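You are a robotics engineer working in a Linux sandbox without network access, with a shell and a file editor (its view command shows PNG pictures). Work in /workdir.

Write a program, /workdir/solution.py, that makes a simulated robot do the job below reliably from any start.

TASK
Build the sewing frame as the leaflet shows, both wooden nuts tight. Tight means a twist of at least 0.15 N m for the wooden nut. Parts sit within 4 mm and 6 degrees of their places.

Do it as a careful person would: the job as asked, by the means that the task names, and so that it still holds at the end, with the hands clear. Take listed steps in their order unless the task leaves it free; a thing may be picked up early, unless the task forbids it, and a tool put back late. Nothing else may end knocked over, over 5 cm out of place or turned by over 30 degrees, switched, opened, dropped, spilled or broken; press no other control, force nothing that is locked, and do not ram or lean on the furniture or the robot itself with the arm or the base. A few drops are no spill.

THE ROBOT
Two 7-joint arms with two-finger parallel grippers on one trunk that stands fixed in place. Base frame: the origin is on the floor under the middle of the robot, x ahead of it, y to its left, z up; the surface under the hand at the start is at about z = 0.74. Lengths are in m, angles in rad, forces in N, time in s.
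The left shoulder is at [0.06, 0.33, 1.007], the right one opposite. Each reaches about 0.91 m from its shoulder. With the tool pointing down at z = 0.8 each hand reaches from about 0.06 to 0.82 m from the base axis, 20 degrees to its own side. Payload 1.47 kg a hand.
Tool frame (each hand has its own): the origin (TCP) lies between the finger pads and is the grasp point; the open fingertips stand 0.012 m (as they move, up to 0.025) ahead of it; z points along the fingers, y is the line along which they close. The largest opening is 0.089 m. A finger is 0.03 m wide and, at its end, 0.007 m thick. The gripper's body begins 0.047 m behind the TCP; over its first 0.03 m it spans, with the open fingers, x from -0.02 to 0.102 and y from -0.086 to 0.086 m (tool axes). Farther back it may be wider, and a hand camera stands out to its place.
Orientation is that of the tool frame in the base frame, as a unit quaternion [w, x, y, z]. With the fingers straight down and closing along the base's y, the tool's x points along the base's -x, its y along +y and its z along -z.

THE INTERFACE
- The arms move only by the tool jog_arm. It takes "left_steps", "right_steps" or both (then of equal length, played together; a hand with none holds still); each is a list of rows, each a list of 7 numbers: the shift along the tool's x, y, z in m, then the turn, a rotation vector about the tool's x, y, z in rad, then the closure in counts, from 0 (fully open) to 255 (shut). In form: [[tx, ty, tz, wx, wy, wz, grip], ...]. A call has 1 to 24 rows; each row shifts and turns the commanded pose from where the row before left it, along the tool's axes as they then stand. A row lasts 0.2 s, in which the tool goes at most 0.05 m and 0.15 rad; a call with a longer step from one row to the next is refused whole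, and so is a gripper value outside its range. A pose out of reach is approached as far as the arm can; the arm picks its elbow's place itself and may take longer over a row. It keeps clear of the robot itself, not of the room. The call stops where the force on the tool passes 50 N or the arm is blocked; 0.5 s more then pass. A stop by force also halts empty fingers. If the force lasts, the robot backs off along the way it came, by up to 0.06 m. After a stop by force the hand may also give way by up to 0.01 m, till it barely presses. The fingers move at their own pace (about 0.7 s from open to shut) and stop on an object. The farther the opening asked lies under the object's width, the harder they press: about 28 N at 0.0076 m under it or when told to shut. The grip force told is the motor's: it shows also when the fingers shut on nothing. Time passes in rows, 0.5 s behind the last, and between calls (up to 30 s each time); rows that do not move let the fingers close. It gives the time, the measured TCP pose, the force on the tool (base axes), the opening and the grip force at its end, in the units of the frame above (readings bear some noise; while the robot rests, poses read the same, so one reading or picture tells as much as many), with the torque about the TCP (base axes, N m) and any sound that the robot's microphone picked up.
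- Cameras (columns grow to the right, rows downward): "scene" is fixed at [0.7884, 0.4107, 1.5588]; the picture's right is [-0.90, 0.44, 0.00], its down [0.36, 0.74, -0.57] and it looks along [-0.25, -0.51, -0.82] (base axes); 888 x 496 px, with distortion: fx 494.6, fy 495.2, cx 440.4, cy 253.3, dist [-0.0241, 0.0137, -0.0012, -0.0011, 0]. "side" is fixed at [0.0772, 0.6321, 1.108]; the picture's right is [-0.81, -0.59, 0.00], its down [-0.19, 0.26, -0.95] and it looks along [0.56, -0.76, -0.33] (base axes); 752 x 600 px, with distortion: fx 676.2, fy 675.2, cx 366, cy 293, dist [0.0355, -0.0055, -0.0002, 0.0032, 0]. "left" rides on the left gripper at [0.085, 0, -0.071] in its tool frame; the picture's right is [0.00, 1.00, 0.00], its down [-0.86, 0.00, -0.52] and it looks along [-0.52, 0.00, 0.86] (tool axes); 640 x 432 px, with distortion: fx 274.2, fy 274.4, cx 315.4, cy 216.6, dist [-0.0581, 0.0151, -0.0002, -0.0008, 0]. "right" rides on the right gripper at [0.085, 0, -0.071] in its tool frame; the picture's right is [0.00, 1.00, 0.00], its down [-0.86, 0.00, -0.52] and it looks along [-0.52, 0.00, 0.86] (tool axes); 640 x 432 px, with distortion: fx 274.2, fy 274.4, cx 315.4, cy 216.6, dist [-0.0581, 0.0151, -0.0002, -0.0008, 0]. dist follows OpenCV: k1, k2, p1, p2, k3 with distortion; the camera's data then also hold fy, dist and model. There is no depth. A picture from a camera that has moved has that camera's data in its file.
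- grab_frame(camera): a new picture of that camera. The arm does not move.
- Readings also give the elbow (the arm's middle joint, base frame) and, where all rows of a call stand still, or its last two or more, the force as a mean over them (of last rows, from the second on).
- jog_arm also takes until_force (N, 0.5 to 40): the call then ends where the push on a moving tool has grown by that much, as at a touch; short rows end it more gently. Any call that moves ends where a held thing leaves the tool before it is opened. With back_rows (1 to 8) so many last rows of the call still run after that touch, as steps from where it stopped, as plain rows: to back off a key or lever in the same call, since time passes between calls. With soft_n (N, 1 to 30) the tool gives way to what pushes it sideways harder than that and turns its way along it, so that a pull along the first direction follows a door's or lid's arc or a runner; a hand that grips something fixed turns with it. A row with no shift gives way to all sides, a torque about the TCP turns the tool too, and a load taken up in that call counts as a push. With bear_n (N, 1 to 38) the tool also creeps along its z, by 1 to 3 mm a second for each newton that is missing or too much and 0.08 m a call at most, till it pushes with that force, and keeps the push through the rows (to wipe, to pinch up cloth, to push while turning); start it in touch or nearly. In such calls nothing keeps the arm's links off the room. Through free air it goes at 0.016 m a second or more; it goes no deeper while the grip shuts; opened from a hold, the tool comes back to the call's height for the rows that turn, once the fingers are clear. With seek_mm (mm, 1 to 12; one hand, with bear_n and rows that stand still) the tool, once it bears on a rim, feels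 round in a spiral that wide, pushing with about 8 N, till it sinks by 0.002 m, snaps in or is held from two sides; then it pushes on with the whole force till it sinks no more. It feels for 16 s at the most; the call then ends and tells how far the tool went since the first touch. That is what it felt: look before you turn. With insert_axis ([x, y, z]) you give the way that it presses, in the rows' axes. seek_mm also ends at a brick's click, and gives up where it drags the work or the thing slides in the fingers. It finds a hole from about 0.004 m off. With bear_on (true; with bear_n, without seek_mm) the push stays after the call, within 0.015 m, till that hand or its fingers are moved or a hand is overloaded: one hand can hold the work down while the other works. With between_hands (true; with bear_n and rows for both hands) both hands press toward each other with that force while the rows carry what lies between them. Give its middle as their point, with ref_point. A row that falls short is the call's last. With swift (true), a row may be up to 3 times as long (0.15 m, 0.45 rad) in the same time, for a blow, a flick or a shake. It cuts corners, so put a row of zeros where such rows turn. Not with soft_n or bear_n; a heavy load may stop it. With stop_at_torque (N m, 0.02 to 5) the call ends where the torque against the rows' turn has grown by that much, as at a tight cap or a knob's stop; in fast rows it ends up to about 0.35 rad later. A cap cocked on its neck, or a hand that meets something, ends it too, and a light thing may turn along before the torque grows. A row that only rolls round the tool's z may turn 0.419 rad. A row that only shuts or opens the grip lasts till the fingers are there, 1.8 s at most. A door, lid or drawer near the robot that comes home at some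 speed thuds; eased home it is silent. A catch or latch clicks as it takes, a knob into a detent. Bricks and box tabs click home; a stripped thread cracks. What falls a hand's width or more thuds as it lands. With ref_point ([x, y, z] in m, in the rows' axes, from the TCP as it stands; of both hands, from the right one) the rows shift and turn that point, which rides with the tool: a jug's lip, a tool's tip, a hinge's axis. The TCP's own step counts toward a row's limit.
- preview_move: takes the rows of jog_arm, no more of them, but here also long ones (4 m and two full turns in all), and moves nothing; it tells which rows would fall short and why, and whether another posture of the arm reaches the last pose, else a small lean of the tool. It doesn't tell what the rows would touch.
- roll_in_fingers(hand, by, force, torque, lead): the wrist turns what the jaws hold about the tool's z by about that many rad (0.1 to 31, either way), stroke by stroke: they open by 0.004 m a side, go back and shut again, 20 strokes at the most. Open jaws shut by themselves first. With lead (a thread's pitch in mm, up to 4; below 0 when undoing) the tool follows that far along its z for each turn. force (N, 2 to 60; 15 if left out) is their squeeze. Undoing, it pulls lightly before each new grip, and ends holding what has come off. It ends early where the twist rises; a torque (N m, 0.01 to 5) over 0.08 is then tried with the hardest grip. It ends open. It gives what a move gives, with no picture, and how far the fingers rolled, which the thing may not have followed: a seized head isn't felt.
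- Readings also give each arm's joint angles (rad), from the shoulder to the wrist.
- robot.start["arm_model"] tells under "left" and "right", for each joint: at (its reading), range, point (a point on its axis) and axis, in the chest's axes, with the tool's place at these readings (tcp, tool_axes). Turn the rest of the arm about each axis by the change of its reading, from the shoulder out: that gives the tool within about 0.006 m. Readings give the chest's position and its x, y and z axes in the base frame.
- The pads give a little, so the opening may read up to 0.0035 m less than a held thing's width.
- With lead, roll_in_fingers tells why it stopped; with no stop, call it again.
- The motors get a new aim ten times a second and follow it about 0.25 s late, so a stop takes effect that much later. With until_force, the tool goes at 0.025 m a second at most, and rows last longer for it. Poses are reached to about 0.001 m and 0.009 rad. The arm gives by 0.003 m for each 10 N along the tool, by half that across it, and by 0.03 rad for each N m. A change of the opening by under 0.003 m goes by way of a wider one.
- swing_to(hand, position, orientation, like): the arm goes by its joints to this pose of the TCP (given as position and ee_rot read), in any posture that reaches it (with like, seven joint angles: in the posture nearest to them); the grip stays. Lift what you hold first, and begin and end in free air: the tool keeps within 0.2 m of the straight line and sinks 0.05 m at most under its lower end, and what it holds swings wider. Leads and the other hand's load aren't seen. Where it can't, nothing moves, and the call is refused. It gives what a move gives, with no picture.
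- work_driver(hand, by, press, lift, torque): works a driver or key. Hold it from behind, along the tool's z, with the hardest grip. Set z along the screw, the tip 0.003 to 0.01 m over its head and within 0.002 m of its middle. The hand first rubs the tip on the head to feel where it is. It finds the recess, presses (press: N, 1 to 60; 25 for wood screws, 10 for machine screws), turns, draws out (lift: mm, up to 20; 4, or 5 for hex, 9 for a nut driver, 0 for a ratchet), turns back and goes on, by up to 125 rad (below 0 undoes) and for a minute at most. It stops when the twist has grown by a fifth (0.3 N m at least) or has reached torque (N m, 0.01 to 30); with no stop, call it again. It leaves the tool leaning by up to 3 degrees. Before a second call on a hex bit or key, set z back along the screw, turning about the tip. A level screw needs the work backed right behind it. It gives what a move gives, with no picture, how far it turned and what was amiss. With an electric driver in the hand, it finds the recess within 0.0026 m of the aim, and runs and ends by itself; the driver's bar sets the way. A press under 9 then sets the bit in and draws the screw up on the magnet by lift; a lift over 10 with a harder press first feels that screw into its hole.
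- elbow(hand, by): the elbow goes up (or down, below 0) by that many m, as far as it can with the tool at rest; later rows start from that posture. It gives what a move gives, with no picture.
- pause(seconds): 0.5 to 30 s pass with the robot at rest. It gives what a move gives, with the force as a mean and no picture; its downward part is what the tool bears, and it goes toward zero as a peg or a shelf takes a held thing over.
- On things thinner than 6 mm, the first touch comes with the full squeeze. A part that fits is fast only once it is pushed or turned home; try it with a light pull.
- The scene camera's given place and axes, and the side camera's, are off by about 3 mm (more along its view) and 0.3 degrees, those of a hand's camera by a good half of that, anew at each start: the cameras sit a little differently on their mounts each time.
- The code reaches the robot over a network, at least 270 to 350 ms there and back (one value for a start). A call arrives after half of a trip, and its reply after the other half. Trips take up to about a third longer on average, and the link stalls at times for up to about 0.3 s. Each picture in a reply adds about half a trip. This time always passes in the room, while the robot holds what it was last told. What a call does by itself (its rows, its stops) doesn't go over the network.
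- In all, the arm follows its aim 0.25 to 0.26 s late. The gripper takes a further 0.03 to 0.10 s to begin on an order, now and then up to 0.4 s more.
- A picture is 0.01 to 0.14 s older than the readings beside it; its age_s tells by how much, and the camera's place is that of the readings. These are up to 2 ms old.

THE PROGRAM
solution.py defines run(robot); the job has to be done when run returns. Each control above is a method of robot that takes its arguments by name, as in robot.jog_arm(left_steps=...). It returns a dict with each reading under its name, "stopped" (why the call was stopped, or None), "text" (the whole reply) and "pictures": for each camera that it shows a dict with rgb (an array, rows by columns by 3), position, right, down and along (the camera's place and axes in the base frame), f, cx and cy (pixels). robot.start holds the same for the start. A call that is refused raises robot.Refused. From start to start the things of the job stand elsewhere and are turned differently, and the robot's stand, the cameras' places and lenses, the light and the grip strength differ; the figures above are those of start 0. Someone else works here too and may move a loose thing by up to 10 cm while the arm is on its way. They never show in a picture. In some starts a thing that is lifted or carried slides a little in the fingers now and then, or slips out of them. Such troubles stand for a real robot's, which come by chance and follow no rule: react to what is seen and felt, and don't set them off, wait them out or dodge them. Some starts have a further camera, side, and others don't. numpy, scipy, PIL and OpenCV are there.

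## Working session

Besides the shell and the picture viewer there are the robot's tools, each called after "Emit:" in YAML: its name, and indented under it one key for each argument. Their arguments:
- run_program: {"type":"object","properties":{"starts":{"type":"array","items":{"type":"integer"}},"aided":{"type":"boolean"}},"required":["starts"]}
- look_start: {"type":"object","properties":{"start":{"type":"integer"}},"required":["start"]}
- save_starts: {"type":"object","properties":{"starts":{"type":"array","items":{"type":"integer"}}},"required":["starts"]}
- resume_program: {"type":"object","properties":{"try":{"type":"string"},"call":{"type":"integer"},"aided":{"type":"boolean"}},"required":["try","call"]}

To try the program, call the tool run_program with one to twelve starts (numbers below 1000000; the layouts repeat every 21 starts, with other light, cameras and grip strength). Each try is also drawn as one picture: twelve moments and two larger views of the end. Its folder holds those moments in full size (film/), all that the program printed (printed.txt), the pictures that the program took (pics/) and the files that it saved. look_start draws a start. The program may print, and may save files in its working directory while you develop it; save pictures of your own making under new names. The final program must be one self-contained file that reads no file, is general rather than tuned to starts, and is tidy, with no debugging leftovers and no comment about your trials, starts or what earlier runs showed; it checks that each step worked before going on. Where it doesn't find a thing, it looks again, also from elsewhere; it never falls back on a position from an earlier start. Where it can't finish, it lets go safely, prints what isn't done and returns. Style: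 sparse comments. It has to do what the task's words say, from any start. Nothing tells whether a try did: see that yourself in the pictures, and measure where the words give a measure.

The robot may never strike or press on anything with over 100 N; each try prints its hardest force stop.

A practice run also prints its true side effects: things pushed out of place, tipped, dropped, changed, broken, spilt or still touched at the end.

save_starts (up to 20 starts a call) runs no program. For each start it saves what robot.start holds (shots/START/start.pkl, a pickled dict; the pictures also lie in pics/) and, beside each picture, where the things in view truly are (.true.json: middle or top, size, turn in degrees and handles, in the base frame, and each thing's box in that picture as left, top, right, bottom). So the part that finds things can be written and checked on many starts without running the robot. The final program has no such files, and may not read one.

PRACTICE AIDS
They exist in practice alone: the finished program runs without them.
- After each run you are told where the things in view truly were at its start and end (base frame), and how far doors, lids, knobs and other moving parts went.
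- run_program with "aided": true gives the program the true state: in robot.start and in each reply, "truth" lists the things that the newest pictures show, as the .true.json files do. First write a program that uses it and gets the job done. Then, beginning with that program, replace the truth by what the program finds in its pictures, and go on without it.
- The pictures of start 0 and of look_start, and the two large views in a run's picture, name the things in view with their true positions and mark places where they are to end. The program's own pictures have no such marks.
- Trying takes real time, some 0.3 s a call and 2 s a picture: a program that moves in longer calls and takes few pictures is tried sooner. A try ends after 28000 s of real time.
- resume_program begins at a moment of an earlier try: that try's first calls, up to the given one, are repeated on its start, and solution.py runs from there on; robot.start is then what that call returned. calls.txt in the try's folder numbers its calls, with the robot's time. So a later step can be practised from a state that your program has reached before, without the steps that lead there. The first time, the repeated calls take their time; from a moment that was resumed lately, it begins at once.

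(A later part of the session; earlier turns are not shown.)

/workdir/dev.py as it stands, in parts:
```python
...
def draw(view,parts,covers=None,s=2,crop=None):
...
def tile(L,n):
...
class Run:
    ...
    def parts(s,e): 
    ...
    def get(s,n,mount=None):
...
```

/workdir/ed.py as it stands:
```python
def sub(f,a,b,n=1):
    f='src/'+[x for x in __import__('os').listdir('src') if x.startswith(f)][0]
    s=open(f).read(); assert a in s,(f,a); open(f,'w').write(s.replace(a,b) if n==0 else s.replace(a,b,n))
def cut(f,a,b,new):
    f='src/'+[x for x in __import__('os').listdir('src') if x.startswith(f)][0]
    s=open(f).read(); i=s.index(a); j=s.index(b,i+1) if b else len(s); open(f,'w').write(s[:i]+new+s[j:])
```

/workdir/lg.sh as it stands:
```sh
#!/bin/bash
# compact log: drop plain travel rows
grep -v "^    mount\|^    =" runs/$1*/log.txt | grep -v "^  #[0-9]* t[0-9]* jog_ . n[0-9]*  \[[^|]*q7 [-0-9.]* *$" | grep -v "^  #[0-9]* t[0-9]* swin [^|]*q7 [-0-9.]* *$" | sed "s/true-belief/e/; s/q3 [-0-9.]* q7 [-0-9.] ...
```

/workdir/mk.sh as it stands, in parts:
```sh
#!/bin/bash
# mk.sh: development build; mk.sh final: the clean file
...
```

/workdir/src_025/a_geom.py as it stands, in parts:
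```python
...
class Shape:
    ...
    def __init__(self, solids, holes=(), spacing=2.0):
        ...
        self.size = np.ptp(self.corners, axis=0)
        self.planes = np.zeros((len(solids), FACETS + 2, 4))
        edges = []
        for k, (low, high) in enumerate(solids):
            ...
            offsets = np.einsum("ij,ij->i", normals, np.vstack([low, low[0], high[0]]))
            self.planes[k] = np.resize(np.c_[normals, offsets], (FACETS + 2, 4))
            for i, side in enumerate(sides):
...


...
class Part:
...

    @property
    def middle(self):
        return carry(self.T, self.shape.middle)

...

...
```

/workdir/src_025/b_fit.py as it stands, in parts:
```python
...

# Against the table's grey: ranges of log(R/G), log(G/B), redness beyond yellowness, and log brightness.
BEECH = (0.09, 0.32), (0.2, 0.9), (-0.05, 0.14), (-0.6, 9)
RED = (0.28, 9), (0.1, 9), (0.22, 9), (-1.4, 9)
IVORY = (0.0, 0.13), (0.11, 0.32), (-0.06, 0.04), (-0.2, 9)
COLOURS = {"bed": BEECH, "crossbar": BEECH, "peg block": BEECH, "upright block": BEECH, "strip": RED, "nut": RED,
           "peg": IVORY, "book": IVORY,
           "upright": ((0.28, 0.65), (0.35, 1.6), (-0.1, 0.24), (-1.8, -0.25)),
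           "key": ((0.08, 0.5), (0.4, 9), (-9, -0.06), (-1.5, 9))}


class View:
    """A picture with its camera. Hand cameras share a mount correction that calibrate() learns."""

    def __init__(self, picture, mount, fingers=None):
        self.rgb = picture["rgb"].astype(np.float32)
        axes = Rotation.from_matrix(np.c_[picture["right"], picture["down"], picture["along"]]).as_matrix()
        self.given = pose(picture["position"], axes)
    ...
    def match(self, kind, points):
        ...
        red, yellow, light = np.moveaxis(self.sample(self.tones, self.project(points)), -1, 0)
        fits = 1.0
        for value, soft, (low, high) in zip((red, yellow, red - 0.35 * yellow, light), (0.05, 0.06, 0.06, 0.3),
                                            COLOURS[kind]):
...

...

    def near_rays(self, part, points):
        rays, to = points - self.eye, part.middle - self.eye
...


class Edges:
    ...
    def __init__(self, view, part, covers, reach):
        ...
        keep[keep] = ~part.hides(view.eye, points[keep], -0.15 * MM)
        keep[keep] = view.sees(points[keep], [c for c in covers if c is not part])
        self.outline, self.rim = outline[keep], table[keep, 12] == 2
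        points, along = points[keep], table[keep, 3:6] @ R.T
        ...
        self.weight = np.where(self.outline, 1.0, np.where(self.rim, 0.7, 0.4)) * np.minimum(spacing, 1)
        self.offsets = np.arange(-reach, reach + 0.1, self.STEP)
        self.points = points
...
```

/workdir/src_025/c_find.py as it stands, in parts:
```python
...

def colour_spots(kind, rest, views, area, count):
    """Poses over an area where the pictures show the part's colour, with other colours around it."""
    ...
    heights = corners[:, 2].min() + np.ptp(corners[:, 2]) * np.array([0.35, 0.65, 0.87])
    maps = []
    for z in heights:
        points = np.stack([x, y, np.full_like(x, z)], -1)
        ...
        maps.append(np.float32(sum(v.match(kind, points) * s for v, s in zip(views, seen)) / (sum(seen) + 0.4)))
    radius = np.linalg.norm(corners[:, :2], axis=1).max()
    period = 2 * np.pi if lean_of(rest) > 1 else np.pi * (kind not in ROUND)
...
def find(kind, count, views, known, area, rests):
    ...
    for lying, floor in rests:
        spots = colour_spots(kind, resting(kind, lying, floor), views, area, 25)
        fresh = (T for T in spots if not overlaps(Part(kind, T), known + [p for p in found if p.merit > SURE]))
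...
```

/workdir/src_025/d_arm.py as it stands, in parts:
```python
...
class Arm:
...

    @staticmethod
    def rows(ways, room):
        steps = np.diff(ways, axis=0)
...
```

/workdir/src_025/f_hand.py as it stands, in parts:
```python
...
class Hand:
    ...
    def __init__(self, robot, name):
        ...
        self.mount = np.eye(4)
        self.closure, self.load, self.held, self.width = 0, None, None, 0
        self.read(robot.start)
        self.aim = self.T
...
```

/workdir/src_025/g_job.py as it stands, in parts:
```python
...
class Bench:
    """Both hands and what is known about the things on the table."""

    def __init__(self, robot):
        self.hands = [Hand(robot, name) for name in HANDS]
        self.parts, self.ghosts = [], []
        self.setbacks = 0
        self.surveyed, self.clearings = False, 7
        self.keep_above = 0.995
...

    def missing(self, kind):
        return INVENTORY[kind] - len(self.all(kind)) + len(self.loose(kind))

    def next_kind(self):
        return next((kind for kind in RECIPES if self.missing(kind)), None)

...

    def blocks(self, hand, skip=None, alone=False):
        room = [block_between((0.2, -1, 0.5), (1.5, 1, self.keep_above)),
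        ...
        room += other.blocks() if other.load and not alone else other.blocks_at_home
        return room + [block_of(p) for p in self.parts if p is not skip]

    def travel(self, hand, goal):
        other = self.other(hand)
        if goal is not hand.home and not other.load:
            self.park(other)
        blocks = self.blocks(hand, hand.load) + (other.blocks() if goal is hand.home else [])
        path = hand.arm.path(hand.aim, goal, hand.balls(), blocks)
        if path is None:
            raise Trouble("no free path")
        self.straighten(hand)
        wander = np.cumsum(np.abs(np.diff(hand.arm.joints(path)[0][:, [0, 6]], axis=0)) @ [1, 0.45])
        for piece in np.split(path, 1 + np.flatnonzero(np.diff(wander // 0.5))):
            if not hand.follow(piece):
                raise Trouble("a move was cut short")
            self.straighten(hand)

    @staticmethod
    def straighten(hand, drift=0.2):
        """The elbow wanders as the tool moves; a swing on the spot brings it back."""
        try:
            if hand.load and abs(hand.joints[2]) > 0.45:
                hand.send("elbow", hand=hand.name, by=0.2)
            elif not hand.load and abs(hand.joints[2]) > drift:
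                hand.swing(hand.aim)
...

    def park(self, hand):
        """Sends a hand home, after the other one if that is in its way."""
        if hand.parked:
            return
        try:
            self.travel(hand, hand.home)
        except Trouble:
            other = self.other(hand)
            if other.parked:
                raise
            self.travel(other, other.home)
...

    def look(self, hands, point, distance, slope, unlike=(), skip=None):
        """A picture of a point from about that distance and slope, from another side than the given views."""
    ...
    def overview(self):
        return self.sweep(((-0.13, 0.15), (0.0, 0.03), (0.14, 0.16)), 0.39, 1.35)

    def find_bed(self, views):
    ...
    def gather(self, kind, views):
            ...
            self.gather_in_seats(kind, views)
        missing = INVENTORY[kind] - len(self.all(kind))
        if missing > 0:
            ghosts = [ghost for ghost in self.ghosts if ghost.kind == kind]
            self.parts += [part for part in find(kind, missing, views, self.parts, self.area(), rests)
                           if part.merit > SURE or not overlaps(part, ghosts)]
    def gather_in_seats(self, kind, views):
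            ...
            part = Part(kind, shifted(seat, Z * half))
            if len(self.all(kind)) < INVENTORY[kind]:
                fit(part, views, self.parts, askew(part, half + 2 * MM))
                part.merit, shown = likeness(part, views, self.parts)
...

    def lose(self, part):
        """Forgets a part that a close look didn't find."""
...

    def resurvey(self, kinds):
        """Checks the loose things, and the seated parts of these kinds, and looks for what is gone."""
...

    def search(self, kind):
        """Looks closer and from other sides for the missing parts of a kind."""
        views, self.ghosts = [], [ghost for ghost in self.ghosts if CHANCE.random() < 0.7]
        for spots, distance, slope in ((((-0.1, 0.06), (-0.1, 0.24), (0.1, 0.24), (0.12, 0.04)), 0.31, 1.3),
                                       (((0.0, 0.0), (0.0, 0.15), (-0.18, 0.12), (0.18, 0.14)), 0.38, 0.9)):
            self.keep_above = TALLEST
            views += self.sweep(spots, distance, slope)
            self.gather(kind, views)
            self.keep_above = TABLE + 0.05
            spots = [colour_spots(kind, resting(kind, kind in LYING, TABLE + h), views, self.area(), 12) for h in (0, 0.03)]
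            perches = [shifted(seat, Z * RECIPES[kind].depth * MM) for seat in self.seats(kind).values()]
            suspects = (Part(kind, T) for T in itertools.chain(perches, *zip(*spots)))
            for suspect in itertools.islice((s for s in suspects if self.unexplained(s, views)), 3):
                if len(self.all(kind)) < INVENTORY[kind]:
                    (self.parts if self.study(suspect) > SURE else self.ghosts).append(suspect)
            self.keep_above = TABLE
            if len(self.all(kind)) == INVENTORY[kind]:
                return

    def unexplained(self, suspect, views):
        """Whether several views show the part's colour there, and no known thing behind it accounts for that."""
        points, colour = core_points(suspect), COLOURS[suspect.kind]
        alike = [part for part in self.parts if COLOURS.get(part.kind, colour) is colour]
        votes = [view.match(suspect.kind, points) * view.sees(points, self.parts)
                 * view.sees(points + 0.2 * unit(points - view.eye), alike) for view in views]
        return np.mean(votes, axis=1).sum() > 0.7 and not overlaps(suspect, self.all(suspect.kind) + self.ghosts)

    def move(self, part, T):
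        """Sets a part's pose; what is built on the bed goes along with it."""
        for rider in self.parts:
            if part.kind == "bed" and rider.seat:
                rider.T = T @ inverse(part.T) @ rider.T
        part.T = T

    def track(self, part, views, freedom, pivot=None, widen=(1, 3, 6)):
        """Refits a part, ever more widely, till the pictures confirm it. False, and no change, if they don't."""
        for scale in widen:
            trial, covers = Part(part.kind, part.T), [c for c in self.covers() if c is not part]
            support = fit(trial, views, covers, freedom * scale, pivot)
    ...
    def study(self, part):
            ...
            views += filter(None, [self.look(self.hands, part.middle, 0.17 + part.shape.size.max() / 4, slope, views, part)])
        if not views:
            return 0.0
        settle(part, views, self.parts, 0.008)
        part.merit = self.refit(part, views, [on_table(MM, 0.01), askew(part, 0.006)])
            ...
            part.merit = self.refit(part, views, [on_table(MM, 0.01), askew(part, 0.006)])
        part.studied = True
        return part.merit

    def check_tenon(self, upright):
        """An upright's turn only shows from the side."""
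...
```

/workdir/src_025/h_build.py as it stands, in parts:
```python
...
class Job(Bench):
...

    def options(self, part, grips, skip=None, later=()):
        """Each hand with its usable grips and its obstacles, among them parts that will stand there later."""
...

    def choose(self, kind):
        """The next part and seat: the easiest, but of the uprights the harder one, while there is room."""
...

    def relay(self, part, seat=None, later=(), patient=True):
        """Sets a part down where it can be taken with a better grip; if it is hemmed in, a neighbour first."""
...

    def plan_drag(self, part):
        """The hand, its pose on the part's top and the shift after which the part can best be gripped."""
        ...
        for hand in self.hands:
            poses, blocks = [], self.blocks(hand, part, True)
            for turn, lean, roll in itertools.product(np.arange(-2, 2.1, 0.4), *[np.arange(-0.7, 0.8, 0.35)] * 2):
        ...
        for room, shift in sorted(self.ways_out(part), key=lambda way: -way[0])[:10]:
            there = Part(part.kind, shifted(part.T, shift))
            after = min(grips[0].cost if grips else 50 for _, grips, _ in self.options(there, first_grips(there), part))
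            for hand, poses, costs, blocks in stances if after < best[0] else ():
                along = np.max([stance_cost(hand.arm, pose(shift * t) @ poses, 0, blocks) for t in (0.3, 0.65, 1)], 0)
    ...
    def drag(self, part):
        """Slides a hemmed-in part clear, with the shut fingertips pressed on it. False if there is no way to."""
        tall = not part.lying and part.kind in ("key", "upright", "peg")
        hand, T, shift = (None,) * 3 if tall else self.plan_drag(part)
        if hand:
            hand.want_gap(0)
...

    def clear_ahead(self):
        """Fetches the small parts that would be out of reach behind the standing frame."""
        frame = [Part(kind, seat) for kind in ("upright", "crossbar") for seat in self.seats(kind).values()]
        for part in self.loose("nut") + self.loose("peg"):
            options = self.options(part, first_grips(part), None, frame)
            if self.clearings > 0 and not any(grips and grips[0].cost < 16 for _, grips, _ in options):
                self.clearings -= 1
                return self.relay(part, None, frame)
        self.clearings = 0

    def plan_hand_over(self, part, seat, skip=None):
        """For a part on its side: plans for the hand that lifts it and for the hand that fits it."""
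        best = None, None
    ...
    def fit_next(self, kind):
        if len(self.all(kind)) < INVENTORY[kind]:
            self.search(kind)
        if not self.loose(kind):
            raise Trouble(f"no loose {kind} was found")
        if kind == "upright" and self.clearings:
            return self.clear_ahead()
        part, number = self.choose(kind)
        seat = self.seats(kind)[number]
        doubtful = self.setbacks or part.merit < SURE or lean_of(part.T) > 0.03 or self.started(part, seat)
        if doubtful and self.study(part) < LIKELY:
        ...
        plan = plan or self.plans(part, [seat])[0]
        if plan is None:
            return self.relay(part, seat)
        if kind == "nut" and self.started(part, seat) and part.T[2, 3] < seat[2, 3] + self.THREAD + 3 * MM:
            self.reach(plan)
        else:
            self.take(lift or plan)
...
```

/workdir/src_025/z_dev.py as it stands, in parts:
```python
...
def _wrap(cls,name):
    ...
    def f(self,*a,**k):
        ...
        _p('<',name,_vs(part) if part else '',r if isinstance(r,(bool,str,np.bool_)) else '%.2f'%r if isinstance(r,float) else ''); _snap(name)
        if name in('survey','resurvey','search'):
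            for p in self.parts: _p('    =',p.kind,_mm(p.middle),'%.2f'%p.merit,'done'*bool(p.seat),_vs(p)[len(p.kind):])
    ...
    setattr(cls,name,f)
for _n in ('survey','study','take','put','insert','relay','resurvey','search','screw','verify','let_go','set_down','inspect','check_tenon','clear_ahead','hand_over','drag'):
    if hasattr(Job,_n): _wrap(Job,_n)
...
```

```bash
cd /workdir; ./lg.sh 025_start33 170 | awk '/^> take crossbar/{f=1} f' | grep -v "pic[0-9]" | head -90
```

```text
> take crossbar[601.9 -47.2 748.0] right cost 4.3 lean 10 w 30+14
    fit 0.83 l0.87 v1 moved [0.9 -0.6 0.0] [ 0.   0.  -0.1] crossbar e [-1.8 0.8 0.0] yaw -0.2 tilt 0/0.0
  #709 t1561 r n12  5} [603.1 -50.9 769.1] F[0.0, 0.3, -0.4] w44.0  
    held crossbar e [-0.9 -0.1 -0.0] yaw -0.3 tilt 0/0.1
    fit 0.65 l0.78 v1 moved [0.4 -0.7 0.0] [-0.   0.  -0.2] crossbar e [-1.3 0.6 -0.0] yaw -0.1 tilt 0/0.1
    fit 0.23 l0.33 v1 moved [0.5 2.1 0.0] [-0.  0. -0.] crossbar e [4.3 117.7 0.1] yaw -0.3 tilt 0/0.1
    fit 0.09 l0.39 v1 moved [0.4 3.4 0.0] [ 0.   0.  -0.1] crossbar e [3.7 101.4 0.1] yaw -0.1 tilt 0/0.1
    fit 0.11 l0.55 v1 moved [0.4 2.9 0.0] [ 0.  -0.  -0.1] crossbar e [2.9 86.9 0.0] yaw -0.2 tilt 0/0.1
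    fit 0.05 l0.56 v1 moved [0.3 -2.1 -0.0] [-0.  -0.  -0.1] crossbar e [2.4 76.9 0.0] yaw -0.2 tilt 0/0.1
    fit 0.18 l0.68 v1 moved [0.6 4.4 0.0] [ 0.   0.  -0.1] crossbar e [1.4 55.5 0.0] yaw -0.2 tilt 0/0.1
    fit 0.06 l0.55 v1 moved [0.3 -2.3 -0.0] [ 0.   0.  -0.1] crossbar e [0.9 47.2 0.0] yaw -0.1 tilt 0/0.1
    fit 0.04 l0.61 v1 moved [0.5 2.3 0.0] [ 0.   0.  -0.1] crossbar e [-0.0 27.6 -0.0] yaw -0.1 tilt 0/0.1
    fit 0.07 l0.63 v1 moved [0.7 4.9 0.0] [-0.   0.  -0.1] crossbar e [-0.9 10.0 -0.0] yaw -0.1 tilt 0/0.1
    fit 0.88 l0.79 v1 moved [0.4 -1.2 -0.0] [ 0.   0.  -0.1] crossbar e [-1.3 1.1 -0.0] yaw -0.1 tilt 0/0.1
    fit 0.29 l0.66 v1 moved [0.2 -7.3 -0.0] [ 0.   0.  -0.1] crossbar e [-1.8 -7.7 -0.0] yaw -0.1 tilt 0/0.1
    fit 0.03 l0.61 v1 moved [0.6 0.3 0.0] [-0.   0.  -0.1] crossbar e [-2.9 -30.4 -0.1] yaw -0.1 tilt 0/0.1
    fit 0.19 l0.56 v1 moved [0.6 0.4 0.0] [ 0.   0.  -0.1] crossbar e [-3.7 -45.4 -0.1] yaw -0.2 tilt 0/0.1
    fit 0.82 l0.72 v1 moved [0.3 -6.2 -0.0] [ 0.   0.  -0.1] crossbar e [-4.1 -53.8 -0.1] yaw -0.2 tilt 0/0.1
    fit 0.06 l0.56 v1 moved [0.7 1.1 0.0] [-0.   0.  -0.1] crossbar e [-5.2 -76.1 -0.1] yaw -0.2 tilt 0/0.1
    fit 0.07 l0.51 v1 moved [0.4 -4.7 -0.0] [-0.  -0.  -0.1] crossbar e [-5.7 -85.3 -0.1] yaw -0.2 tilt 0/0.1
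    fit 0.50 l0.68 v1 moved [0.9 3.7 0.0] [ 0.   0.  -0.1] crossbar e [-6.8 -108.6 -0.1] yaw -0.2 tilt 0/0.1
    fit 0.28 l0.60 v1 moved [0.6 -2.8 -0.0] [ 0.   0.  -0.1] crossbar e [-7.2 -117.1 -0.1] yaw -0.1 tilt 0/0.1
< take crossbar e [-0.1 1.1 -0.2] yaw -0.3 tilt 0/0.1 
> put crossbar[603.1 -48.1 798.2] right cost 4.3 lean 10 w 30+14
    held crossbar e [-0.5 0.3 -0.3] yaw -0.1 tilt 0/0.2
    fit 0.96 l0.97 v1 moved [0.7 -1.3 0.0] [ 0.   0.  -0.2] bed e [-1.6 0.8 0.0] yaw -0.0 tilt 0/0.0
    fit 0.89 l0.40 v1 moved [0.6 0.0 0.0] [0. 0. 0.] crossbar e [-1.1 0.3 -0.3] yaw -0.1 tilt 0/0.2
  #716 t1571 r n7  5} [690.5 -100.9 958.7] F[-0.5, 0.0, -0.9] w30.2  
  #717 t1577 r n24  5} [690.3 -100.9 921.0] F[0.2, 0.3, -0.9] w30.2  
  #718 t1579 r n8  5} [690.6 -101.5 919.2] F[-0.5, 0.4, 0.3] w30.2   5 : touch
< insert crossbar e [-1.1 1.2 -0.1] yaw -0.1 tilt 0/0.1 True
< put crossbar e [-1.1 1.2 -0.1] yaw -0.1 tilt 0/0.1 
    fit 0.64 l0.44 v1 moved [1.0 0.0 0.9] [0. 0. 0.] crossbar e [-1.6 0.1 -0.9] yaw -0.0 tilt 0/0.0
    fit 0.66 l0.47 v1 moved [0.9 0.0 -4.6] [0. 0. 0.] crossbar e [-1.6 0.1 -1.4] yaw -0.0 tilt 0/0.0
< inspect crossbar e [-0.6 0.2 0.0] yaw -0.0 tilt 0/0.0 False
> resurvey  
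< resurvey  
> study crossbar[690.5 -97.9 898.0] 
    fit 0.42 l0.33 v3 moved [0.1 0.0 0.0] [ 0.  0. -0.] crossbar e [-1.4 0.3 0.0] yaw 0.4 tilt 0/0.0
    fit 0.41 l0.45 v3 moved [-0.9 0.0 1.6] [-0.   0.   0.3] crossbar e [-0.5 0.3 -1.6] yaw 0.1 tilt 0/0.0
    fit 0.26 l0.28 v3 moved [-0.0 -0.0 0.0] [0. 0. 0.] crossbar e [-30.6 1.9 34.5] yaw -17.7 tilt 0/87.2
    fit 0.49 l0.46 v3 moved [-0.1 -0.0 0.0] [0. 0. 0.] crossbar e [-0.4 0.4 -1.6] yaw 0.1 tilt 0/0.0
    fit 0.20 l0.19 v3 moved [0.0 2.8 -0.0] [0.  0.  0.1] crossbar e [-2.4 117.5 -1.6] yaw 0.0 tilt 0/0.0
    fit 0.32 l0.23 v3 moved [0.1 -5.7 0.0] [ 0.  -0.   0.1] crossbar e [-2.2 111.1 -1.6] yaw 0.1 tilt 0/0.0
    fit 0.09 l0.21 v3 moved [-0.0 2.2 -0.0] [0. 0. 0.] crossbar e [-1.8 88.1 -1.6] yaw 0.1 tilt 0/0.0
    fit 0.03 l0.20 v3 moved [0.1 -2.7 0.0] [ 0.  -0.   0.1] crossbar e [-1.7 78.0 -1.6] yaw 0.1 tilt 0/0.0
    fit 0.30 l0.29 v3 moved [-0.1 3.9 -0.0] [ 0.  -0.   0.1] crossbar e [-1.3 56.5 -1.6] yaw 0.1 tilt 0/0.0
    fit 0.32 l0.29 v3 moved [0.1 -10.3 0.0] [ 0. -0.  0.] crossbar e [-1.3 55.6 -1.6] yaw 0.1 tilt 0/0.0
    fit 0.10 l0.27 v3 moved [-0.0 -0.8 0.0] [ 0. -0.  0.] crossbar e [-0.9 31.2 -1.6] yaw 0.1 tilt 0/0.0
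    fit 0.13 l0.30 v3 moved [-0.2 7.2 -0.0] [ 0. -0.  0.] crossbar e [-0.6 8.1 -1.6] yaw 0.1 tilt 0/0.0
    fit 0.48 l0.45 v3 moved [-0.1 -0.1 0.0] [ 0. -0.  0.] crossbar e [-0.4 0.4 -1.6] yaw 0.1 tilt 0/0.0
    fit 0.08 l0.28 v3 moved [0.0 -6.2 0.0] [ 0. -0.  0.] crossbar e [-0.3 -8.4 -1.6] yaw 0.1 tilt 0/0.0
    fit 0.07 l0.24 v3 moved [-0.0 -1.4 0.0] [ 0. -0.  0.] crossbar e [-0.0 -28.2 -1.6] yaw 0.1 tilt 0/0.0
    fit 0.23 l0.23 v3 moved [-0.1 9.1 -0.0] [ 0.   0.  -0.1] crossbar e [0.3 -53.8 -1.6] yaw 0.2 tilt 0/0.0
    fit 0.20 l0.22 v3 moved [0.2 -5.4 0.0] [ 0.  -0.  -0.1] crossbar e [0.3 -54.3 -1.6] yaw 0.2 tilt 0/0.0
    fit 0.13 l0.19 v3 moved [-0.1 3.1 -0.0] [ 0. -0. -0.] crossbar e [0.7 -77.8 -1.6] yaw 0.2 tilt 0/0.0
    fit 0.15 l0.20 v3 moved [0.1 -3.4 0.0] [ 0.  -0.  -0.1] crossbar e [0.8 -86.2 -1.6] yaw 0.2 tilt 0/0.0
    fit 0.19 l0.26 v3 moved [-0.0 4.9 -0.0] [ 0.  -0.  -0.1] crossbar e [1.1 -109.6 -1.6] yaw 0.3 tilt 0/0.0
    fit 0.12 l0.24 v3 moved [0.0 -4.0 0.0] [ 0. -0. -0.] crossbar e [1.3 -115.7 -1.6] yaw 0.2 tilt 0/0.0
< study crossbar e [-0.5 0.3 -1.6] yaw 0.1 tilt 0/0.0 0.34
> resurvey  
< resurvey  
> search ['crossbar'] 
< search  
> study crossbar[690.1 -97.7 897.0] 
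    fit 0.54 l0.46 v3 moved [-0.1 -0.0 0.0] [0. 0. 0.] crossbar e [-2.5 0.9 1.0] yaw 0.6 tilt 0/0.6
    fit 0.58 l0.61 v3 moved [-1.0 0.0 1.8] [ 0.3 -0.2  0.5] crossbar e [-1.6 0.9 -0.8] yaw 0.1 tilt 0/0.7
    fit 0.59 l0.59 v3 moved [-0.1 0.0 0.0] [0.  0.  0.1] crossbar e [-1.5 0.9 -0.8] yaw 0.0 tilt 0/0.7
    fit 0.15 l0.33 v3 moved [-0.1 -2.2 0.0] [-0.  0.  0.] crossbar e [0.3 -116.9 -0.8] yaw 0.1 tilt 0/0.7
    fit 0.33 l0.38 v3 moved [-0.2 5.1 -0.0] [-0. -0.  0.] crossbar e [0.2 -109.1 -0.8] yaw 0.1 tilt 0/0.7
    fit 0.08 l0.32 v3 moved [-0.2 -1.3 0.0] [-0.  -0.   0.1] crossbar e [-0.1 -87.8 -0.8] yaw 0.0 tilt 0/0.7
    fit 0.10 l0.32 v3 moved [-0.2 2.8 -0.0] [ 0. -0.  0.] crossbar e [-0.3 -76.9 -0.8] yaw 0.1 tilt 0/0.7
    fit 0.36 l0.35 v3 moved [-0.1 -4.7 0.0] [-0.  -0.   0.1] crossbar e [-0.7 -54.4 -0.8] yaw 0.1 tilt 0/0.7
    fit 0.41 l0.33 v3 moved [-0.3 9.9 -0.0] [ 0. -0.  0.] crossbar e [-0.6 -54.0 -0.8] yaw 0.1 tilt 0/0.7
    fit 0.36 l0.34 v3 moved [-0.1 -2.1 0.0] [0.  0.  0.1] crossbar e [-1.1 -27.0 -0.8] yaw 0.0 tilt 0/0.7
    fit 0.10 l0.33 v3 moved [-0.2 -5.8 0.0] [ 0. -0. -0.] crossbar e [-1.2 -8.3 -0.8] yaw 0.2 tilt 0/0.7
    fit 0.59 l0.59 v3 moved [-0.1 0.0 -0.0] [-0.  -0.   0.1] crossbar e [-1.5 0.9 -0.8] yaw 0.0 tilt 0/0.7
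    fit 0.10 l0.36 v3 moved [-0.2 7.5 -0.0] [-0.   0.   0.1] crossbar e [-1.7 8.4 -0.8] yaw 0.0 tilt 0/0.7
    fit 0.07 l0.34 v3 moved [-0.1 1.7 -0.0] [-0.  -0.   0.1] crossbar e [-2.0 29.2 -0.9] yaw 0.0 tilt 0/0.7
    fit 0.29 l0.33 v3 moved [0.1 -9.9 0.0] [-0.   0.   0.1] crossbar e [-2.5 55.8 -0.9] yaw 0.0 tilt 0/0.7
    fit 0.31 l0.32 v3 moved [-0.1 4.5 -0.0] [-0.  -0.   0.1] crossbar e [-2.5 56.4 -0.9] yaw 0.0 tilt 0/0.7
    fit 0.08 l0.27 v3 moved [0.1 -2.8 0.0] [-0.   0.   0.1] crossbar e [-2.9 78.7 -0.9] yaw 0.1 tilt 0/0.7
    fit 0.10 l0.28 v3 moved [0.0 4.3 -0.0] [0. 0. 0.] crossbar e [-3.0 86.6 -0.9] yaw 0.1 tilt 0/0.7
    fit 0.25 l0.29 v3 moved [-0.2 -5.8 0.0] [ 0.  -0.  -0.1] crossbar e [-3.0 111.6 -0.9] yaw 0.3 tilt 0/0.7
    fit 0.18 l0.25 v3 moved [-0.0 3.1 -0.0] [ 0.  -0.   0.1] crossbar e [-3.5 117.8 -0.9] yaw 0.1 tilt 0/0.7
< study crossbar e [-1.6 0.9 -0.8] yaw 0.1 tilt 0/0.7 0.61
> take nut[506.4 -146.1 747.0] right cost 2.0 lean 0 w 39+14
    fit 0.98 l0.99 v1 moved [0.5 -1.3 0.0] [0.  0.  1.9] nut e [-0.9 2.4 0.0] yaw -0.1 tilt 180/0.0
  #847 t1871 r n12  5} [507.0 -147.6 766.9] F[0.2, -0.4, -0.1] w52.2  
< take nut e [0.5 1.9 0.2] yaw -5.9 tilt 180/0.2 
```

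```bash
cd /workdir; export OMP_NUM_THREADS=1 OPENBLAS_NUM_THREADS=1; for k in strip key upright crossbar nut peg; do echo -n "$k: "; cat runs/02[2-5]_*/log.txt | grep -B2 "^< inspect $k" | grep "^    fit" | awk 'NR%2==1{s=$2; l=substr($3,2); m=l*(s/0.55<1?s/0.55:1); print m}' | sort -n | awk '{a[NR]=$1} END{printf "n=%d min %.2f %.2f %.2f %.2f p10 %.2f med %.2f\n",NR,a[1],a[2],a[3],a[4],a[int(NR/10)+1],a[int(NR/2)]}'; done; cat > t22.py <<'E'
from dev import *
r=Run('025_start33')
e=[e for e in r.ev if e['tag']=='inspect' and any(k=='crossbar' and T[2,3]>.85 for k,T,_ in e['parts'])][0]
L=[]
for n in (e['pics'],e['pics']+7):
    v,P=r.get(n); P=r.parts(e); c=[p for p in P if p.kind=='crossbar'][0]
    print(v.match('crossbar',core_points(c)).mean(), v.sample(v.tones,v.project(core_points(c))).mean(0))
    L.append(cv2.resize(draw(v,[c],P,1),(560,378)))
cv2.imwrite('v/a.png',tile(L,2))
E
python t22.py
```

```text
strip: n=32 min 0.70 0.81 0.82 0.85 p10 0.85 med 0.94
key: n=96 min 0.62 0.63 0.66 0.68 p10 0.74 med 0.92
upright: n=62 min 0.45 0.46 0.52 0.53 p10 0.62 med 0.74
crossbar: n=32 min 0.05 0.08 0.44 0.58 p10 0.58 med 0.70
nut: n=72 min 0.44 0.59 0.75 0.79 p10 0.83 med 0.94
peg: n=96 min 0.39 0.44 0.45 0.58 p10 0.72 med 0.88
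0.59251916 [ 0.17877531  0.3049372  -0.0808749 ]
0.7474694 [ 0.14415152  0.20219225 -0.29654333]
```

View /workdir/v/a.png

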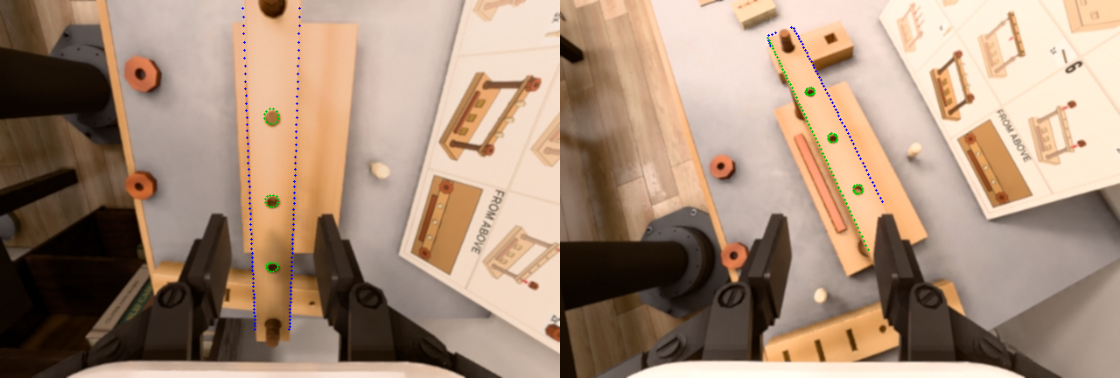

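```bash
cd /workdir; export OMP_NUM_THREADS=1 OPENBLAS_NUM_THREADS=1
cat > e27.py <<'E'
from ed import *
# fewer planes for boxes
sub('a_','''        self.planes = np.zeros((len(solids), FACETS + 2, 4))
''','''        self.planes = np.zeros((len(solids), max(len(low) for low, _ in solids) + 2, 4))
''')
sub('a_','np.resize(np.c_[normals, offsets], (FACETS + 2, 4))','np.resize(np.c_[normals, offsets], self.planes.shape[1:])')
# colours
cut('b_','# Against the table','class View','''# Against the table's grey: ranges of log(R/G), log(G/B), redness beyond yellowness, and log brightness.
BEECH = [((0.09, 0.32), (0.2, 0.9), (-0.05, 0.14), (-0.6, 9))]
RED = [((0.28, 9), (0.1, 9), (0.22, 9), (-1.4, 9))]
IVORY = [((0.0, 0.13), (0.11, 0.32), (-0.06, 0.04), (-0.2, 9)), ((0.05, 0.14), (0.22, 0.46), (-0.07, 0.02), (-0.9, -0.4))]
COLOURS = {"bed": BEECH, "crossbar": BEECH, "peg block": BEECH, "upright block": BEECH, "strip": RED, "nut": RED,
           "peg": IVORY, "book": IVORY,
           "upright": [((0.28, 0.65), (0.35, 1.6), (-0.1, 0.24), (-1.8, -0.25))],
           "key": [((0.08, 0.5), (0.4, 9), (-9, -0.06), (-1.5, 9))]}


def alike(kind, parts):
    """The parts that a part of this kind hardly stands out against."""
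    return [part for part in parts if kind in COLOURS and COLOURS.get(part.kind) is COLOURS[kind]]


''')
cut('b_','''        fits = 1.0
''','''    @property
    def T(self):''','''        values, soft = np.stack([red, yellow, red - 0.35 * yellow, light], -1)[..., None, :], (0.05, 0.06, 0.06, 0.3)
        low, high = np.moveaxis(np.float32(COLOURS[kind]), -1, 0)
        return np.clip(1 + np.minimum(values - low, high - values) / np.float32(soft), 0, 1).prod(-1).max(-1)

''')
sub('b_','''    def near_rays(self''','''    def against(self, points, parts):
        """Which of the points show with one of the parts behind them."""
        return ~self.sees(points + 0.25 * unit(points - self.eye), parts, 0)

    def near_rays(self''')
sub('b_','''        keep[keep] = view.sees(points[keep], [c for c in covers if c is not part])
''','''        covers = [cover for cover in covers if cover is not part]
        keep[keep] = view.sees(points[keep], covers)
''')
sub('b_','''        self.offsets = np.arange(-reach''','''        if part.kind == "crossbar":
            self.weight[self.outline & view.against(points, alike(part.kind, covers))] *= 0.3
        self.offsets = np.arange(-reach''')
sub('c_','def colour_spots(kind, rest, views, area, count):','def colour_spots(kind, rest, views, known, area, count):')
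cut('c_','''    maps = []
    for z in heights:''','''    radius = np.linalg.norm(corners''','''    maps, covers = [], [p for p in known if p.kind != "upright" and p.shape.size.max() > 0.12]
    for z in heights:
        points = np.stack([x, y, np.full_like(x, z)], -1)
        coarse = points[::2, ::2]
        seen = [np.kron(v.sees(coarse.reshape(-1, 3), covers, 0).reshape(coarse.shape[:2]), np.ones((2, 2)))
                [:len(x), :x.shape[1]] for v in views]
        maps.append(np.float32(sum(v.match(kind, points) * s for v, s in zip(views, seen)) / (sum(seen) + 0.4)))
''')
sub('c_','views, area, 25)','views, known, area, 25)')
E
python e27.py; grep -n "colour_spots\|COLOURS" src/*.py
```

```text
src/b_fit.py:9:COLOURS = {"bed": BEECH, "crossbar": BEECH, "peg block": BEECH, "upright block": BEECH, "strip": RED, "nut": RED,
src/b_fit.py:17:    return [part for part in parts if kind in COLOURS and COLOURS.get(part.kind) is COLOURS[kind]]
src/b_fit.py:54:        low, high = np.moveaxis(np.float32(COLOURS[kind]), -1, 0)
src/c_find.py:20:def colour_spots(kind, rest, views, known, area, count):
src/c_find.py:69:        if seen.any() and part.kind in COLOURS:
src/c_find.py:151:        spots = colour_spots(kind, resting(kind, lying, floor), views, known, area, 25)
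src/g_job.py:236:            spots = [colour_spots(kind, resting(kind, kind in LYING, TABLE + h), views, self.area(), 12) for h in (0, 0.03)]
src/g_job.py:248:        points, colour = core_points(suspect), COLOURS[suspect.kind]
src/g_job.py:249:        alike = [part for part in self.parts if COLOURS.get(part.kind, colour) is colour]
```

```bash
cd /workdir; export OMP_NUM_THREADS=1 OPENBLAS_NUM_THREADS=1; cat > e28.py <<'E'
from ed import *
sub('f_','''self.closure, self.load, self.held, self.width = 0, None, None, 0
''','''self.closure, self.load, self.held, self.width, self.outing = 0, None, None, 0, 0
''')
sub('g_','''    def missing(self, kind):
        return INVENTORY[kind] - len(self.all(kind)) + len(self.loose(kind))
''','''    def lacking(self, kind):
        return INVENTORY[kind] - len(self.all(kind))

    def unfitted(self, kind):
        return self.lacking(kind) + len(self.loose(kind))
''')
sub('g_','if self.missing(kind)), None)','if self.unfitted(kind)), None)')
sub('h_','self.missing(kind)','self.unfitted(kind)',0)
sub('g_','def blocks(self, hand, skip=None, alone=False):','def blocks(self, hand, *skip, alone=False):')
sub('g_','for p in self.parts if p is not skip]\n','for p in self.parts if p not in skip]\n')
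cut('g_','    def travel(self','    @staticmethod\n    def straighten','''    def travel(self, hand, goal):
        if not self.other(hand).load:
            self.park(self.other(hand))
        if not self.drive(hand, goal, self.blocks(hand, hand.load)):
            raise Trouble("no free path")

    def drive(self, hand, goal, blocks):
        """Moves a hand around the blocks to a pose. False if no path is found."""
        path = hand.arm.path(hand.aim, goal, hand.balls(), blocks)
        if path is None:
            return False
        if hand.parked:
            hand.outing = self.other(hand).outing + 1
        self.straighten(hand)
        wander = np.cumsum(np.abs(np.diff(hand.arm.joints(path)[0][:, [0, 6]], axis=0)) @ [1, 0.45])
        for piece in np.split(path, 1 + np.flatnonzero(np.diff(wander // 0.5))):
            if not hand.follow(piece):
                raise Trouble("a move was cut short")
            self.straighten(hand)
        return True

''')
cut('g_','    def park(self','    def look(self','''    def park(self, hand):
        """Sends a hand home. The other one goes first if it came later, or if there is no way past it."""
        other = self.other(hand)
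        for mover in [other] * (other.outing > hand.outing) + [hand, other, hand, hand]:
            if not (hand.parked or mover.parked or mover.load):
                self.drive(mover, mover.home, self.blocks(mover) + self.other(mover).blocks())
        if not hand.parked:
            raise Trouble("no free path home")

''')
sub('g_','''        return self.sweep(((-0.13, 0.15), (0.0, 0.03), (0.14, 0.16)), 0.39, 1.35)
''','''        views = self.sweep(((-0.13, 0.15), (0.0, 0.03), (0.14, 0.16)), 0.39, 1.35)
        if len(views) < 2:
            raise Trouble("the hands can't get to look over the table")
        return views
''')
sub('g_','''        missing = INVENTORY[kind] - len(self.all(kind))
        if missing > 0:
''','''        if self.lacking(kind):
''')
sub('g_','find(kind, missing, views','find(kind, self.lacking(kind), views')
sub('g_','''            if len(self.all(kind)) < INVENTORY[kind]:
                fit(part''','''            if self.lacking(kind):
                fit(part''')
cut('g_','    def lose(self','    def resurvey','''    def forget(self, part):
        self.parts.remove(part)
        self.ghosts.append(part)

    def lose(self, part):
        self.forget(part)
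        raise Trouble(f"the {part.kind} isn't where it was")

''')
cut('g_','    def search(self','    def move(self','''    def search(self, kind):
        """Looks closely at the doubtful parts of a kind, and from further sides for those that are lacking."""
        views, self.ghosts = [], [ghost for ghost in self.ghosts if not self.lacking(kind) or CHANCE.random() < 0.7]
        for spots, distance, slope in self.SWEEPS:
            self.keep_above = TALLEST
            views += self.sweep(spots, distance, slope) if self.lacking(kind) else []
            self.keep_above = TABLE + 0.05
            for suspect in itertools.islice(self.suspects(kind, views), 4):
                if self.study(suspect) < 0.45:
                    self.forget(suspect)
        self.keep_above = TABLE

    def suspects(self, kind, views):
        """Takes up one likely part after the other; last of all, mere patches of its colour."""
        patches = self.patches(kind, views)
        while True:
            if views:
                self.gather(kind, views)
            if views and self.lacking(kind) and all(part.merit > SURE or part.studied for part in self.loose(kind)):
                self.parts += itertools.islice(patches, 1)
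            doubtful = [part for part in self.loose(kind) if part.merit < SURE and not part.studied]
            if not doubtful:
                return
            yield doubtful[0]

    def patches(self, kind, views):
        """Places where several views show a part's colour, and no known thing behind accounts for that."""
        spots = [colour_spots(kind, resting(kind, kind in LYING, TABLE + h), views, self.parts, self.area(), 12)
                 for h in (0, 0.03)]
        perches = [shifted(seat, Z * RECIPES[kind].depth * MM) for seat in self.seats(kind).values()]
        for T in itertools.chain(perches, *zip(*spots)):
            part, behind = Part(kind, T), alike(kind, self.parts) + self.all("leaflet")
            points = core_points(part)
            votes = [v.match(kind, points) * v.sees(points, self.parts) * ~v.against(points, behind) for v in views]
            if np.mean(votes, axis=1).sum() > 0.7 and not overlaps(part, self.all(kind) + self.ghosts):
                yield part

''')
sub('g_','''    """Both hands and what is known about the things on the table."""
''','''    """Both hands and what is known about the things on the table."""
    SWEEPS = [((), 0, 0), (((-0.1, 0.06), (-0.1, 0.24), (0.1, 0.24), (0.12, 0.04)), 0.31, 1.3),
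              (((0.0, 0.0), (0.0, 0.15), (-0.18, 0.12), (0.18, 0.14)), 0.38, 0.9)]
''')
sub('g_','self.surveyed, self.clearings = False, 7','self.surveyed, self.clearings = False, 6')
# job
sub('h_','self.blocks(hand, part, True)','self.blocks(hand, part, alone=True)',0)
cut('h_','    def options(self','    def choose(self','''    def options(self, part, grips, skip=(), later=()):
        """Each hand with its usable grips and its obstacles, among them parts that will stand there later."""
        grips, extra = list(grips), [block_of(p) for p in later]
        rooms = [(hand, self.blocks(hand, part, *skip, alone=True) + extra) for hand in self.hands]
        return [(hand, usable(hand, part, grips, blocks, self.setbacks), blocks) for hand, blocks in rooms]

    def ease(self, part, skip=(), later=()):
        """What the best grip on a part costs; 50 if there is none."""
        return min(grips[0].cost if grips else 50 for _, grips, _ in self.options(part, first_grips(part), skip, later))

    def plans(self, part, seats, skip=(), later=()):
        options = self.options(part, fitting_grips(part, RECIPES[part.kind].lean), skip, later)
        return [cheapest(plan_move(hand, part, grips, likes(part.kind, seat), blocks) for hand, grips, blocks in options)
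                for seat in seats]

''')
cut('h_','    def relay(self','    def plan_drag','''    def free(self, part, seat=None, later=()):
        """Moves a part, or what hems it in, so that it can be gripped better. False if nothing can be done."""
        if self.relay(part, seat, later):
            return True
        near = [p for kind in RECIPES for p in self.loose(kind) if p is not part and p.distance(part.middle) < 0.1]
        gains = {p: self.ease(part) - self.ease(part, [p]) - p.distance(part.middle) for p in near}
        near.sort(key=lambda p: -gains[p] - self.setbacks * CHANCE.random())
        hindering = [p for p in near if gains[p] > 2]
        return (any(self.relay(p, None, later) for p in hindering) or any(map(self.drag, [part] + hindering))
                or any(self.relay(p, None, later) or self.drag(p) for p in near[:2] if p not in hindering))

    def relay(self, part, seat, later):
        """Sets a part down where it can be taken with a better grip. False if there is no way to."""
        if seat is None:
            seat = min(self.seats(part.kind).values(), key=lambda T: np.linalg.norm(T[:3, 3] - part.middle))
        options, routes = self.options(part, first_grips(part)), []
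        for spot in self.free_spots(part, part.T[2, :3]):
            goals = spot[None] if part.lying else likes(part.kind, spot)
            first = cheapest(plan_move(hand, part, grips, goals, blocks) for hand, grips, blocks in options)
            there = Part(part.kind, spot)
            if first and np.linalg.norm(there.middle - part.middle) > 0.06:
                second = self.plans(there, [seat], [part], later)[0] or self.plan_hand_over(there, seat, [part])[1]
                routes += [(first.cost + second.cost, first)] if second else []
        if routes:
            plan = min(routes, key=lambda route: route[0])[1]
            self.take(plan)
            self.set_down(plan.hand, plan.seat)
        return bool(routes)

    def ways_out(self, part):
        """For each direction, the room that a part can slide to without leaving what it lies on, and that shift."""
        shape, others = part.shape, [p for p in self.parts if p is not part]
        inner = shape.size / 2 - 2 * MM
        points = carry(part.T, np.clip(shape.edges[:, :3], shape.middle - inner, shape.middle + inner))
        foot = np.r_[part.middle[:2], points[:, 2].min() - 0.01]
        under = next((p for p in others if p.distance(foot) < 0), None)
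        depth = (lambda point: -under.distance(point)) if under else self.inland
        others = [p for p in others if p is not under]
        for yaw in yaw_of(self.one("bed").T) + AROUND:
            shifts = np.arange(0, 0.16, 0.005)[:, None] * rotation(Z * yaw)[:, 0]
            room = np.array([p.distance(points[::2] + shifts[:, None]).min(1) for p in others])
            clear = (room > np.minimum(room[:, :1] - 0.5 * MM, 0)).all(0)
            borne = np.array([depth(foot + shift) for shift in shifts]) > min(depth(foot), 0.008) - MM
            free = np.logical_and.accumulate(clear & borne)
            if free[4]:
                k = (np.minimum(room.min(0), 0.06) - 0.1 * np.linalg.norm(shifts, axis=1))[4:free.sum()].argmax() + 4
                yield room[:, k].min(), shifts[k]

''')
sub('h_','''            there = Part(part.kind, shifted(part.T, shift))
            after = min(grips[0].cost if grips else 50 for _, grips, _ in self.options(there, first_grips(there), part))
''','''            after = self.ease(Part(part.kind, shifted(part.T, shift)), [part])
''')
sub('h_','''        tall = not part.lying and part.kind in ("key", "upright", "peg")
        hand, T, shift = (None,) * 3 if tall else self.plan_drag(part)
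''','''        flat = part.kind in LONG or part.lying and part.kind != "nut"
        hand, T, shift = self.plan_drag(part) if flat else (None,) * 3
''')
cut('h_','    def clear_ahead','    def plan_hand_over','''    def clear_ahead(self):
        """Fetches a small part that would be out of reach behind the standing frame. False if none was moved."""
        frame = [Part(kind, seat) for kind in ("upright", "crossbar") for seat in self.seats(kind).values()]
        gone = self.loose("upright") + self.loose("crossbar")
        for part in self.loose("nut") + self.loose("peg"):
            if self.clearings > 0 and self.ease(part, gone, frame) > 16:
                self.clearings -= 1
                if self.free(part, None, frame):
                    return True
        return False

''')
sub('h_','def plan_hand_over(self, part, seat, skip=None):','def plan_hand_over(self, part, seat, skip=()):')
cut('h_','''        if len(self.all(kind)) < INVENTORY[kind]:
            self.search''','''        part, number = self.choose''','''        self.search(kind)
        if not self.loose(kind):
            raise Trouble(f"no loose {kind} was found")
        if kind in ("upright", "crossbar") and self.clear_ahead():
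            return
''')
sub('h_','''        doubtful = self.setbacks or part.merit < SURE or lean_of''','''        doubtful = self.setbacks or lean_of''')
sub('h_','''        if plan is None:
            return self.relay(part, seat)
''','''        if plan is None:
            if not self.free(part, seat):
                raise Trouble(f"no hand can take the {kind}")
            return
''')
sub('g_','''        if not views:
            return 0.0
        settle''','''        part.studied = True
        if not views:
            return 0.0
        settle''')
sub('g_','''        part.studied = True
        return part.merit''','''        return part.merit''')
sub('z_',"'hand_over','drag')","'hand_over','drag','free')")
sub('z_',"if name in('survey','resurvey','search'):","if name in('survey','resurvey'):")
E
python e28.py; ./mk.sh; grep -n "hand.home\|self.travel(hand, hand" src/*.py; cat > t23.py <<'E'
from t16 import *
import sys
def stub(J):
    J.take=lambda plan:print('   TAKE',plan.part.kind,(plan.part.middle*1e3).round(),show(plan)); J.set_down=lambda h,T:print('   SET',(T[:3,3]*1e3).round())
    def drag(part):
        flat = part.kind in LONG or part.lying and part.kind != "nut"
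        h,T,s=J.plan_drag(part) if flat else (None,)*3
        print('   DRAG',part.kind,h and (h.name,(s*1e3).round(),T[:3,2].round(2))); return bool(h)
    J.drag=drag
if __name__=='__main__':
  for run in('025_start31','025_start33'):
    J,r=job_from(run,lambda r:[e for e in r.ev if e['tag'].startswith('clear_ahead')][0] if run[-1]=='1' else [e for e in r.ev if e['tag']=='inspect'][3]); stub(J); t=time.time(); print(run,J.clear_ahead(),time.time()-t)
  for run,kind in(('025_start24','strip'),('025_start28','peg'),('023_start22','peg'),('023_start23','strip')):
    J,r=job_from(run,lambda r:[e for e in r.ev if e['tag']=='relay!'][1]); stub(J); t=time.time(); p=J.loose(kind)[0]; print(run,p.middle,J.free(p),time.time()-t)
  J,r=job_from('025_start22',lambda r:r.ev[-1]); J.parts=[p for p in J.parts if p.seat or p.kind!='peg']; stub(J)
  p=Part('peg',level(.606,-.217,0,np.radians(-12))@resting('peg',True,TABLE)); J.parts.append(p); print('22',J.ease(p),J.free(p))
E
python t23.py
```

```text
src/g_job.py:97:        """Sends a hand home. The other one goes first if it came later, or if there is no way past it."""
src/g_job.py:166:            hand.swing(shifted(hand.home, Z * 0.015))
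025_start31 False 0.9262123107910156
   TAKE peg [ 821. -110.  763.] right c1.8 w16+14
   SET [563.  64. 740.]
025_start33 True 3.828019618988037
   DRAG strip None
   DRAG crossbar None
025_start24 [ 0.63818518 -0.13277791  0.76523151] False 4.483109951019287
   DRAG peg None
025_start28 [ 0.61850306 -0.03739059  0.77936184] False 1.5192523002624512
   DRAG peg ('left', array([-112.,   42.,    0.]), array([ 0.64, -0.03, -0.76]))
023_start22 [ 0.57823068 -0.24252441  0.74852721] True 2.6719844341278076
   DRAG strip None
   DRAG crossbar ('right', array([-73.,  68.,   0.]), array([ 0.,  0., -1.]))
023_start23 [0.33865234 0.01449253 0.74746324] True 2.744310140609741
   DRAG peg None
22 50 False
```

```bash
cd /workdir; export OMP_NUM_THREADS=1 OPENBLAS_NUM_THREADS=1; cat > t24.py <<'E'
from t23 import *
def cases():
    for run,kind in(('025_start24','strip'),('025_start28','peg')):
        J,r=job_from(run,lambda r:[e for e in r.ev if e['tag']=='relay!'][1]); stub(J); yield run,J,J.loose(kind)[0]
        if kind=='strip': yield run,J,J.one('crossbar')
    J,r=job_from('025_start22',lambda r:r.ev[-1]); J.parts=[p for p in J.parts if p.seat or p.kind!='peg']; stub(J)
    p=Part('peg',level(.606,-.217,0,np.radians(-12))@resting('peg',True,TABLE)); J.parts.append(p); yield '22',J,p
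def top(J,f):
    im=np.full((330,400,3),255,np.uint8); c=J.one('bed').middle
    for p in sorted(J.parts,key=lambda p:p.middle[2]):
        if p.kind=='leaflet': continue
        q=(carry(p.T,p.shape.corners)-c)[:,:2]*600
        cv2.polylines(im,[cv2.convexHull(np.int32(np.c_[200-q[:,1],150-q[:,0]]))],True,(0,0,255) if p is f else (0,0,0),1)
    return im
if __name__=='__main__':
  L=[]
  for run,J,p in cases():
    B=inverse(J.one('bed').T); print(run,p.kind,(carry(B,p.middle)*1e3).round(),(B@p.T)[:3,2].round(2),[(round(a*1e3),(B[:3,:3]@s*1e3).round()[:2].tolist()) for a,s in J.ways_out(p)])
    L.append(top(J,p))
  cv2.imwrite('v/a.png',tile([L[0],L[2],L[3]],3))
E
python t24.py
```

```text
025_start24 strip [  2. -77.  25.] [ 0.01 -0.96  0.28] [(2, [20.0, 0.0]), (2, [-20.0, 0.0]), (3, [-19.0, -5.0]), (1, [-17.0, -10.0]), (1, [-14.0, -14.0]), (0, [-10.0, -17.0]), (1, [10.0, -17.0]), (1, [14.0, -14.0]), (2, [17.0, -10.0]), (3, [19.0, -5.0])]
025_start24 crossbar [ -20. -102.    8.] [0. 0. 1.] [(4, [20.0, 0.0]), (3, [19.0, 5.0]), (2, [17.0, 10.0]), (0, [14.0, 14.0]), (1, [-14.0, 14.0]), (2, [-17.0, 10.0]), (3, [-19.0, 5.0]), (5, [-20.0, 0.0]), (12, [-48.0, -13.0]), (14, [-30.0, -17.0]), (14, [-18.0, -18.0]), (14, [-10.0, -17.0]), (13, [-5.0, -19.0]), (12, [-0.0, -20.0]), (12, [5.0, -19.0]), (13, [10.0, -17.0]), (13, [18.0, -18.0]), (13, [30.0, -18.0]), (10, [53.0, -14.0])]
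025_start28 peg [-40. -17.  39.] [ 0.88  0.47 -0.03] []
22 peg [148. -20.   8.] [0.11 0.99 0.12] [(18, [20.0, -0.0]), (18, [19.0, 5.0]), (19, [17.0, 10.0]), (18, [18.0, 18.0]), (17, [15.0, 26.0]), (16, [14.0, 53.0]), (2, [0.0, 20.0]), (49, [-0.0, -120.0]), (24, [21.0, -77.0]), (21, [20.0, -35.0]), (20, [18.0, -18.0]), (19, [17.0, -10.0]), (19, [19.0, -5.0])]
```

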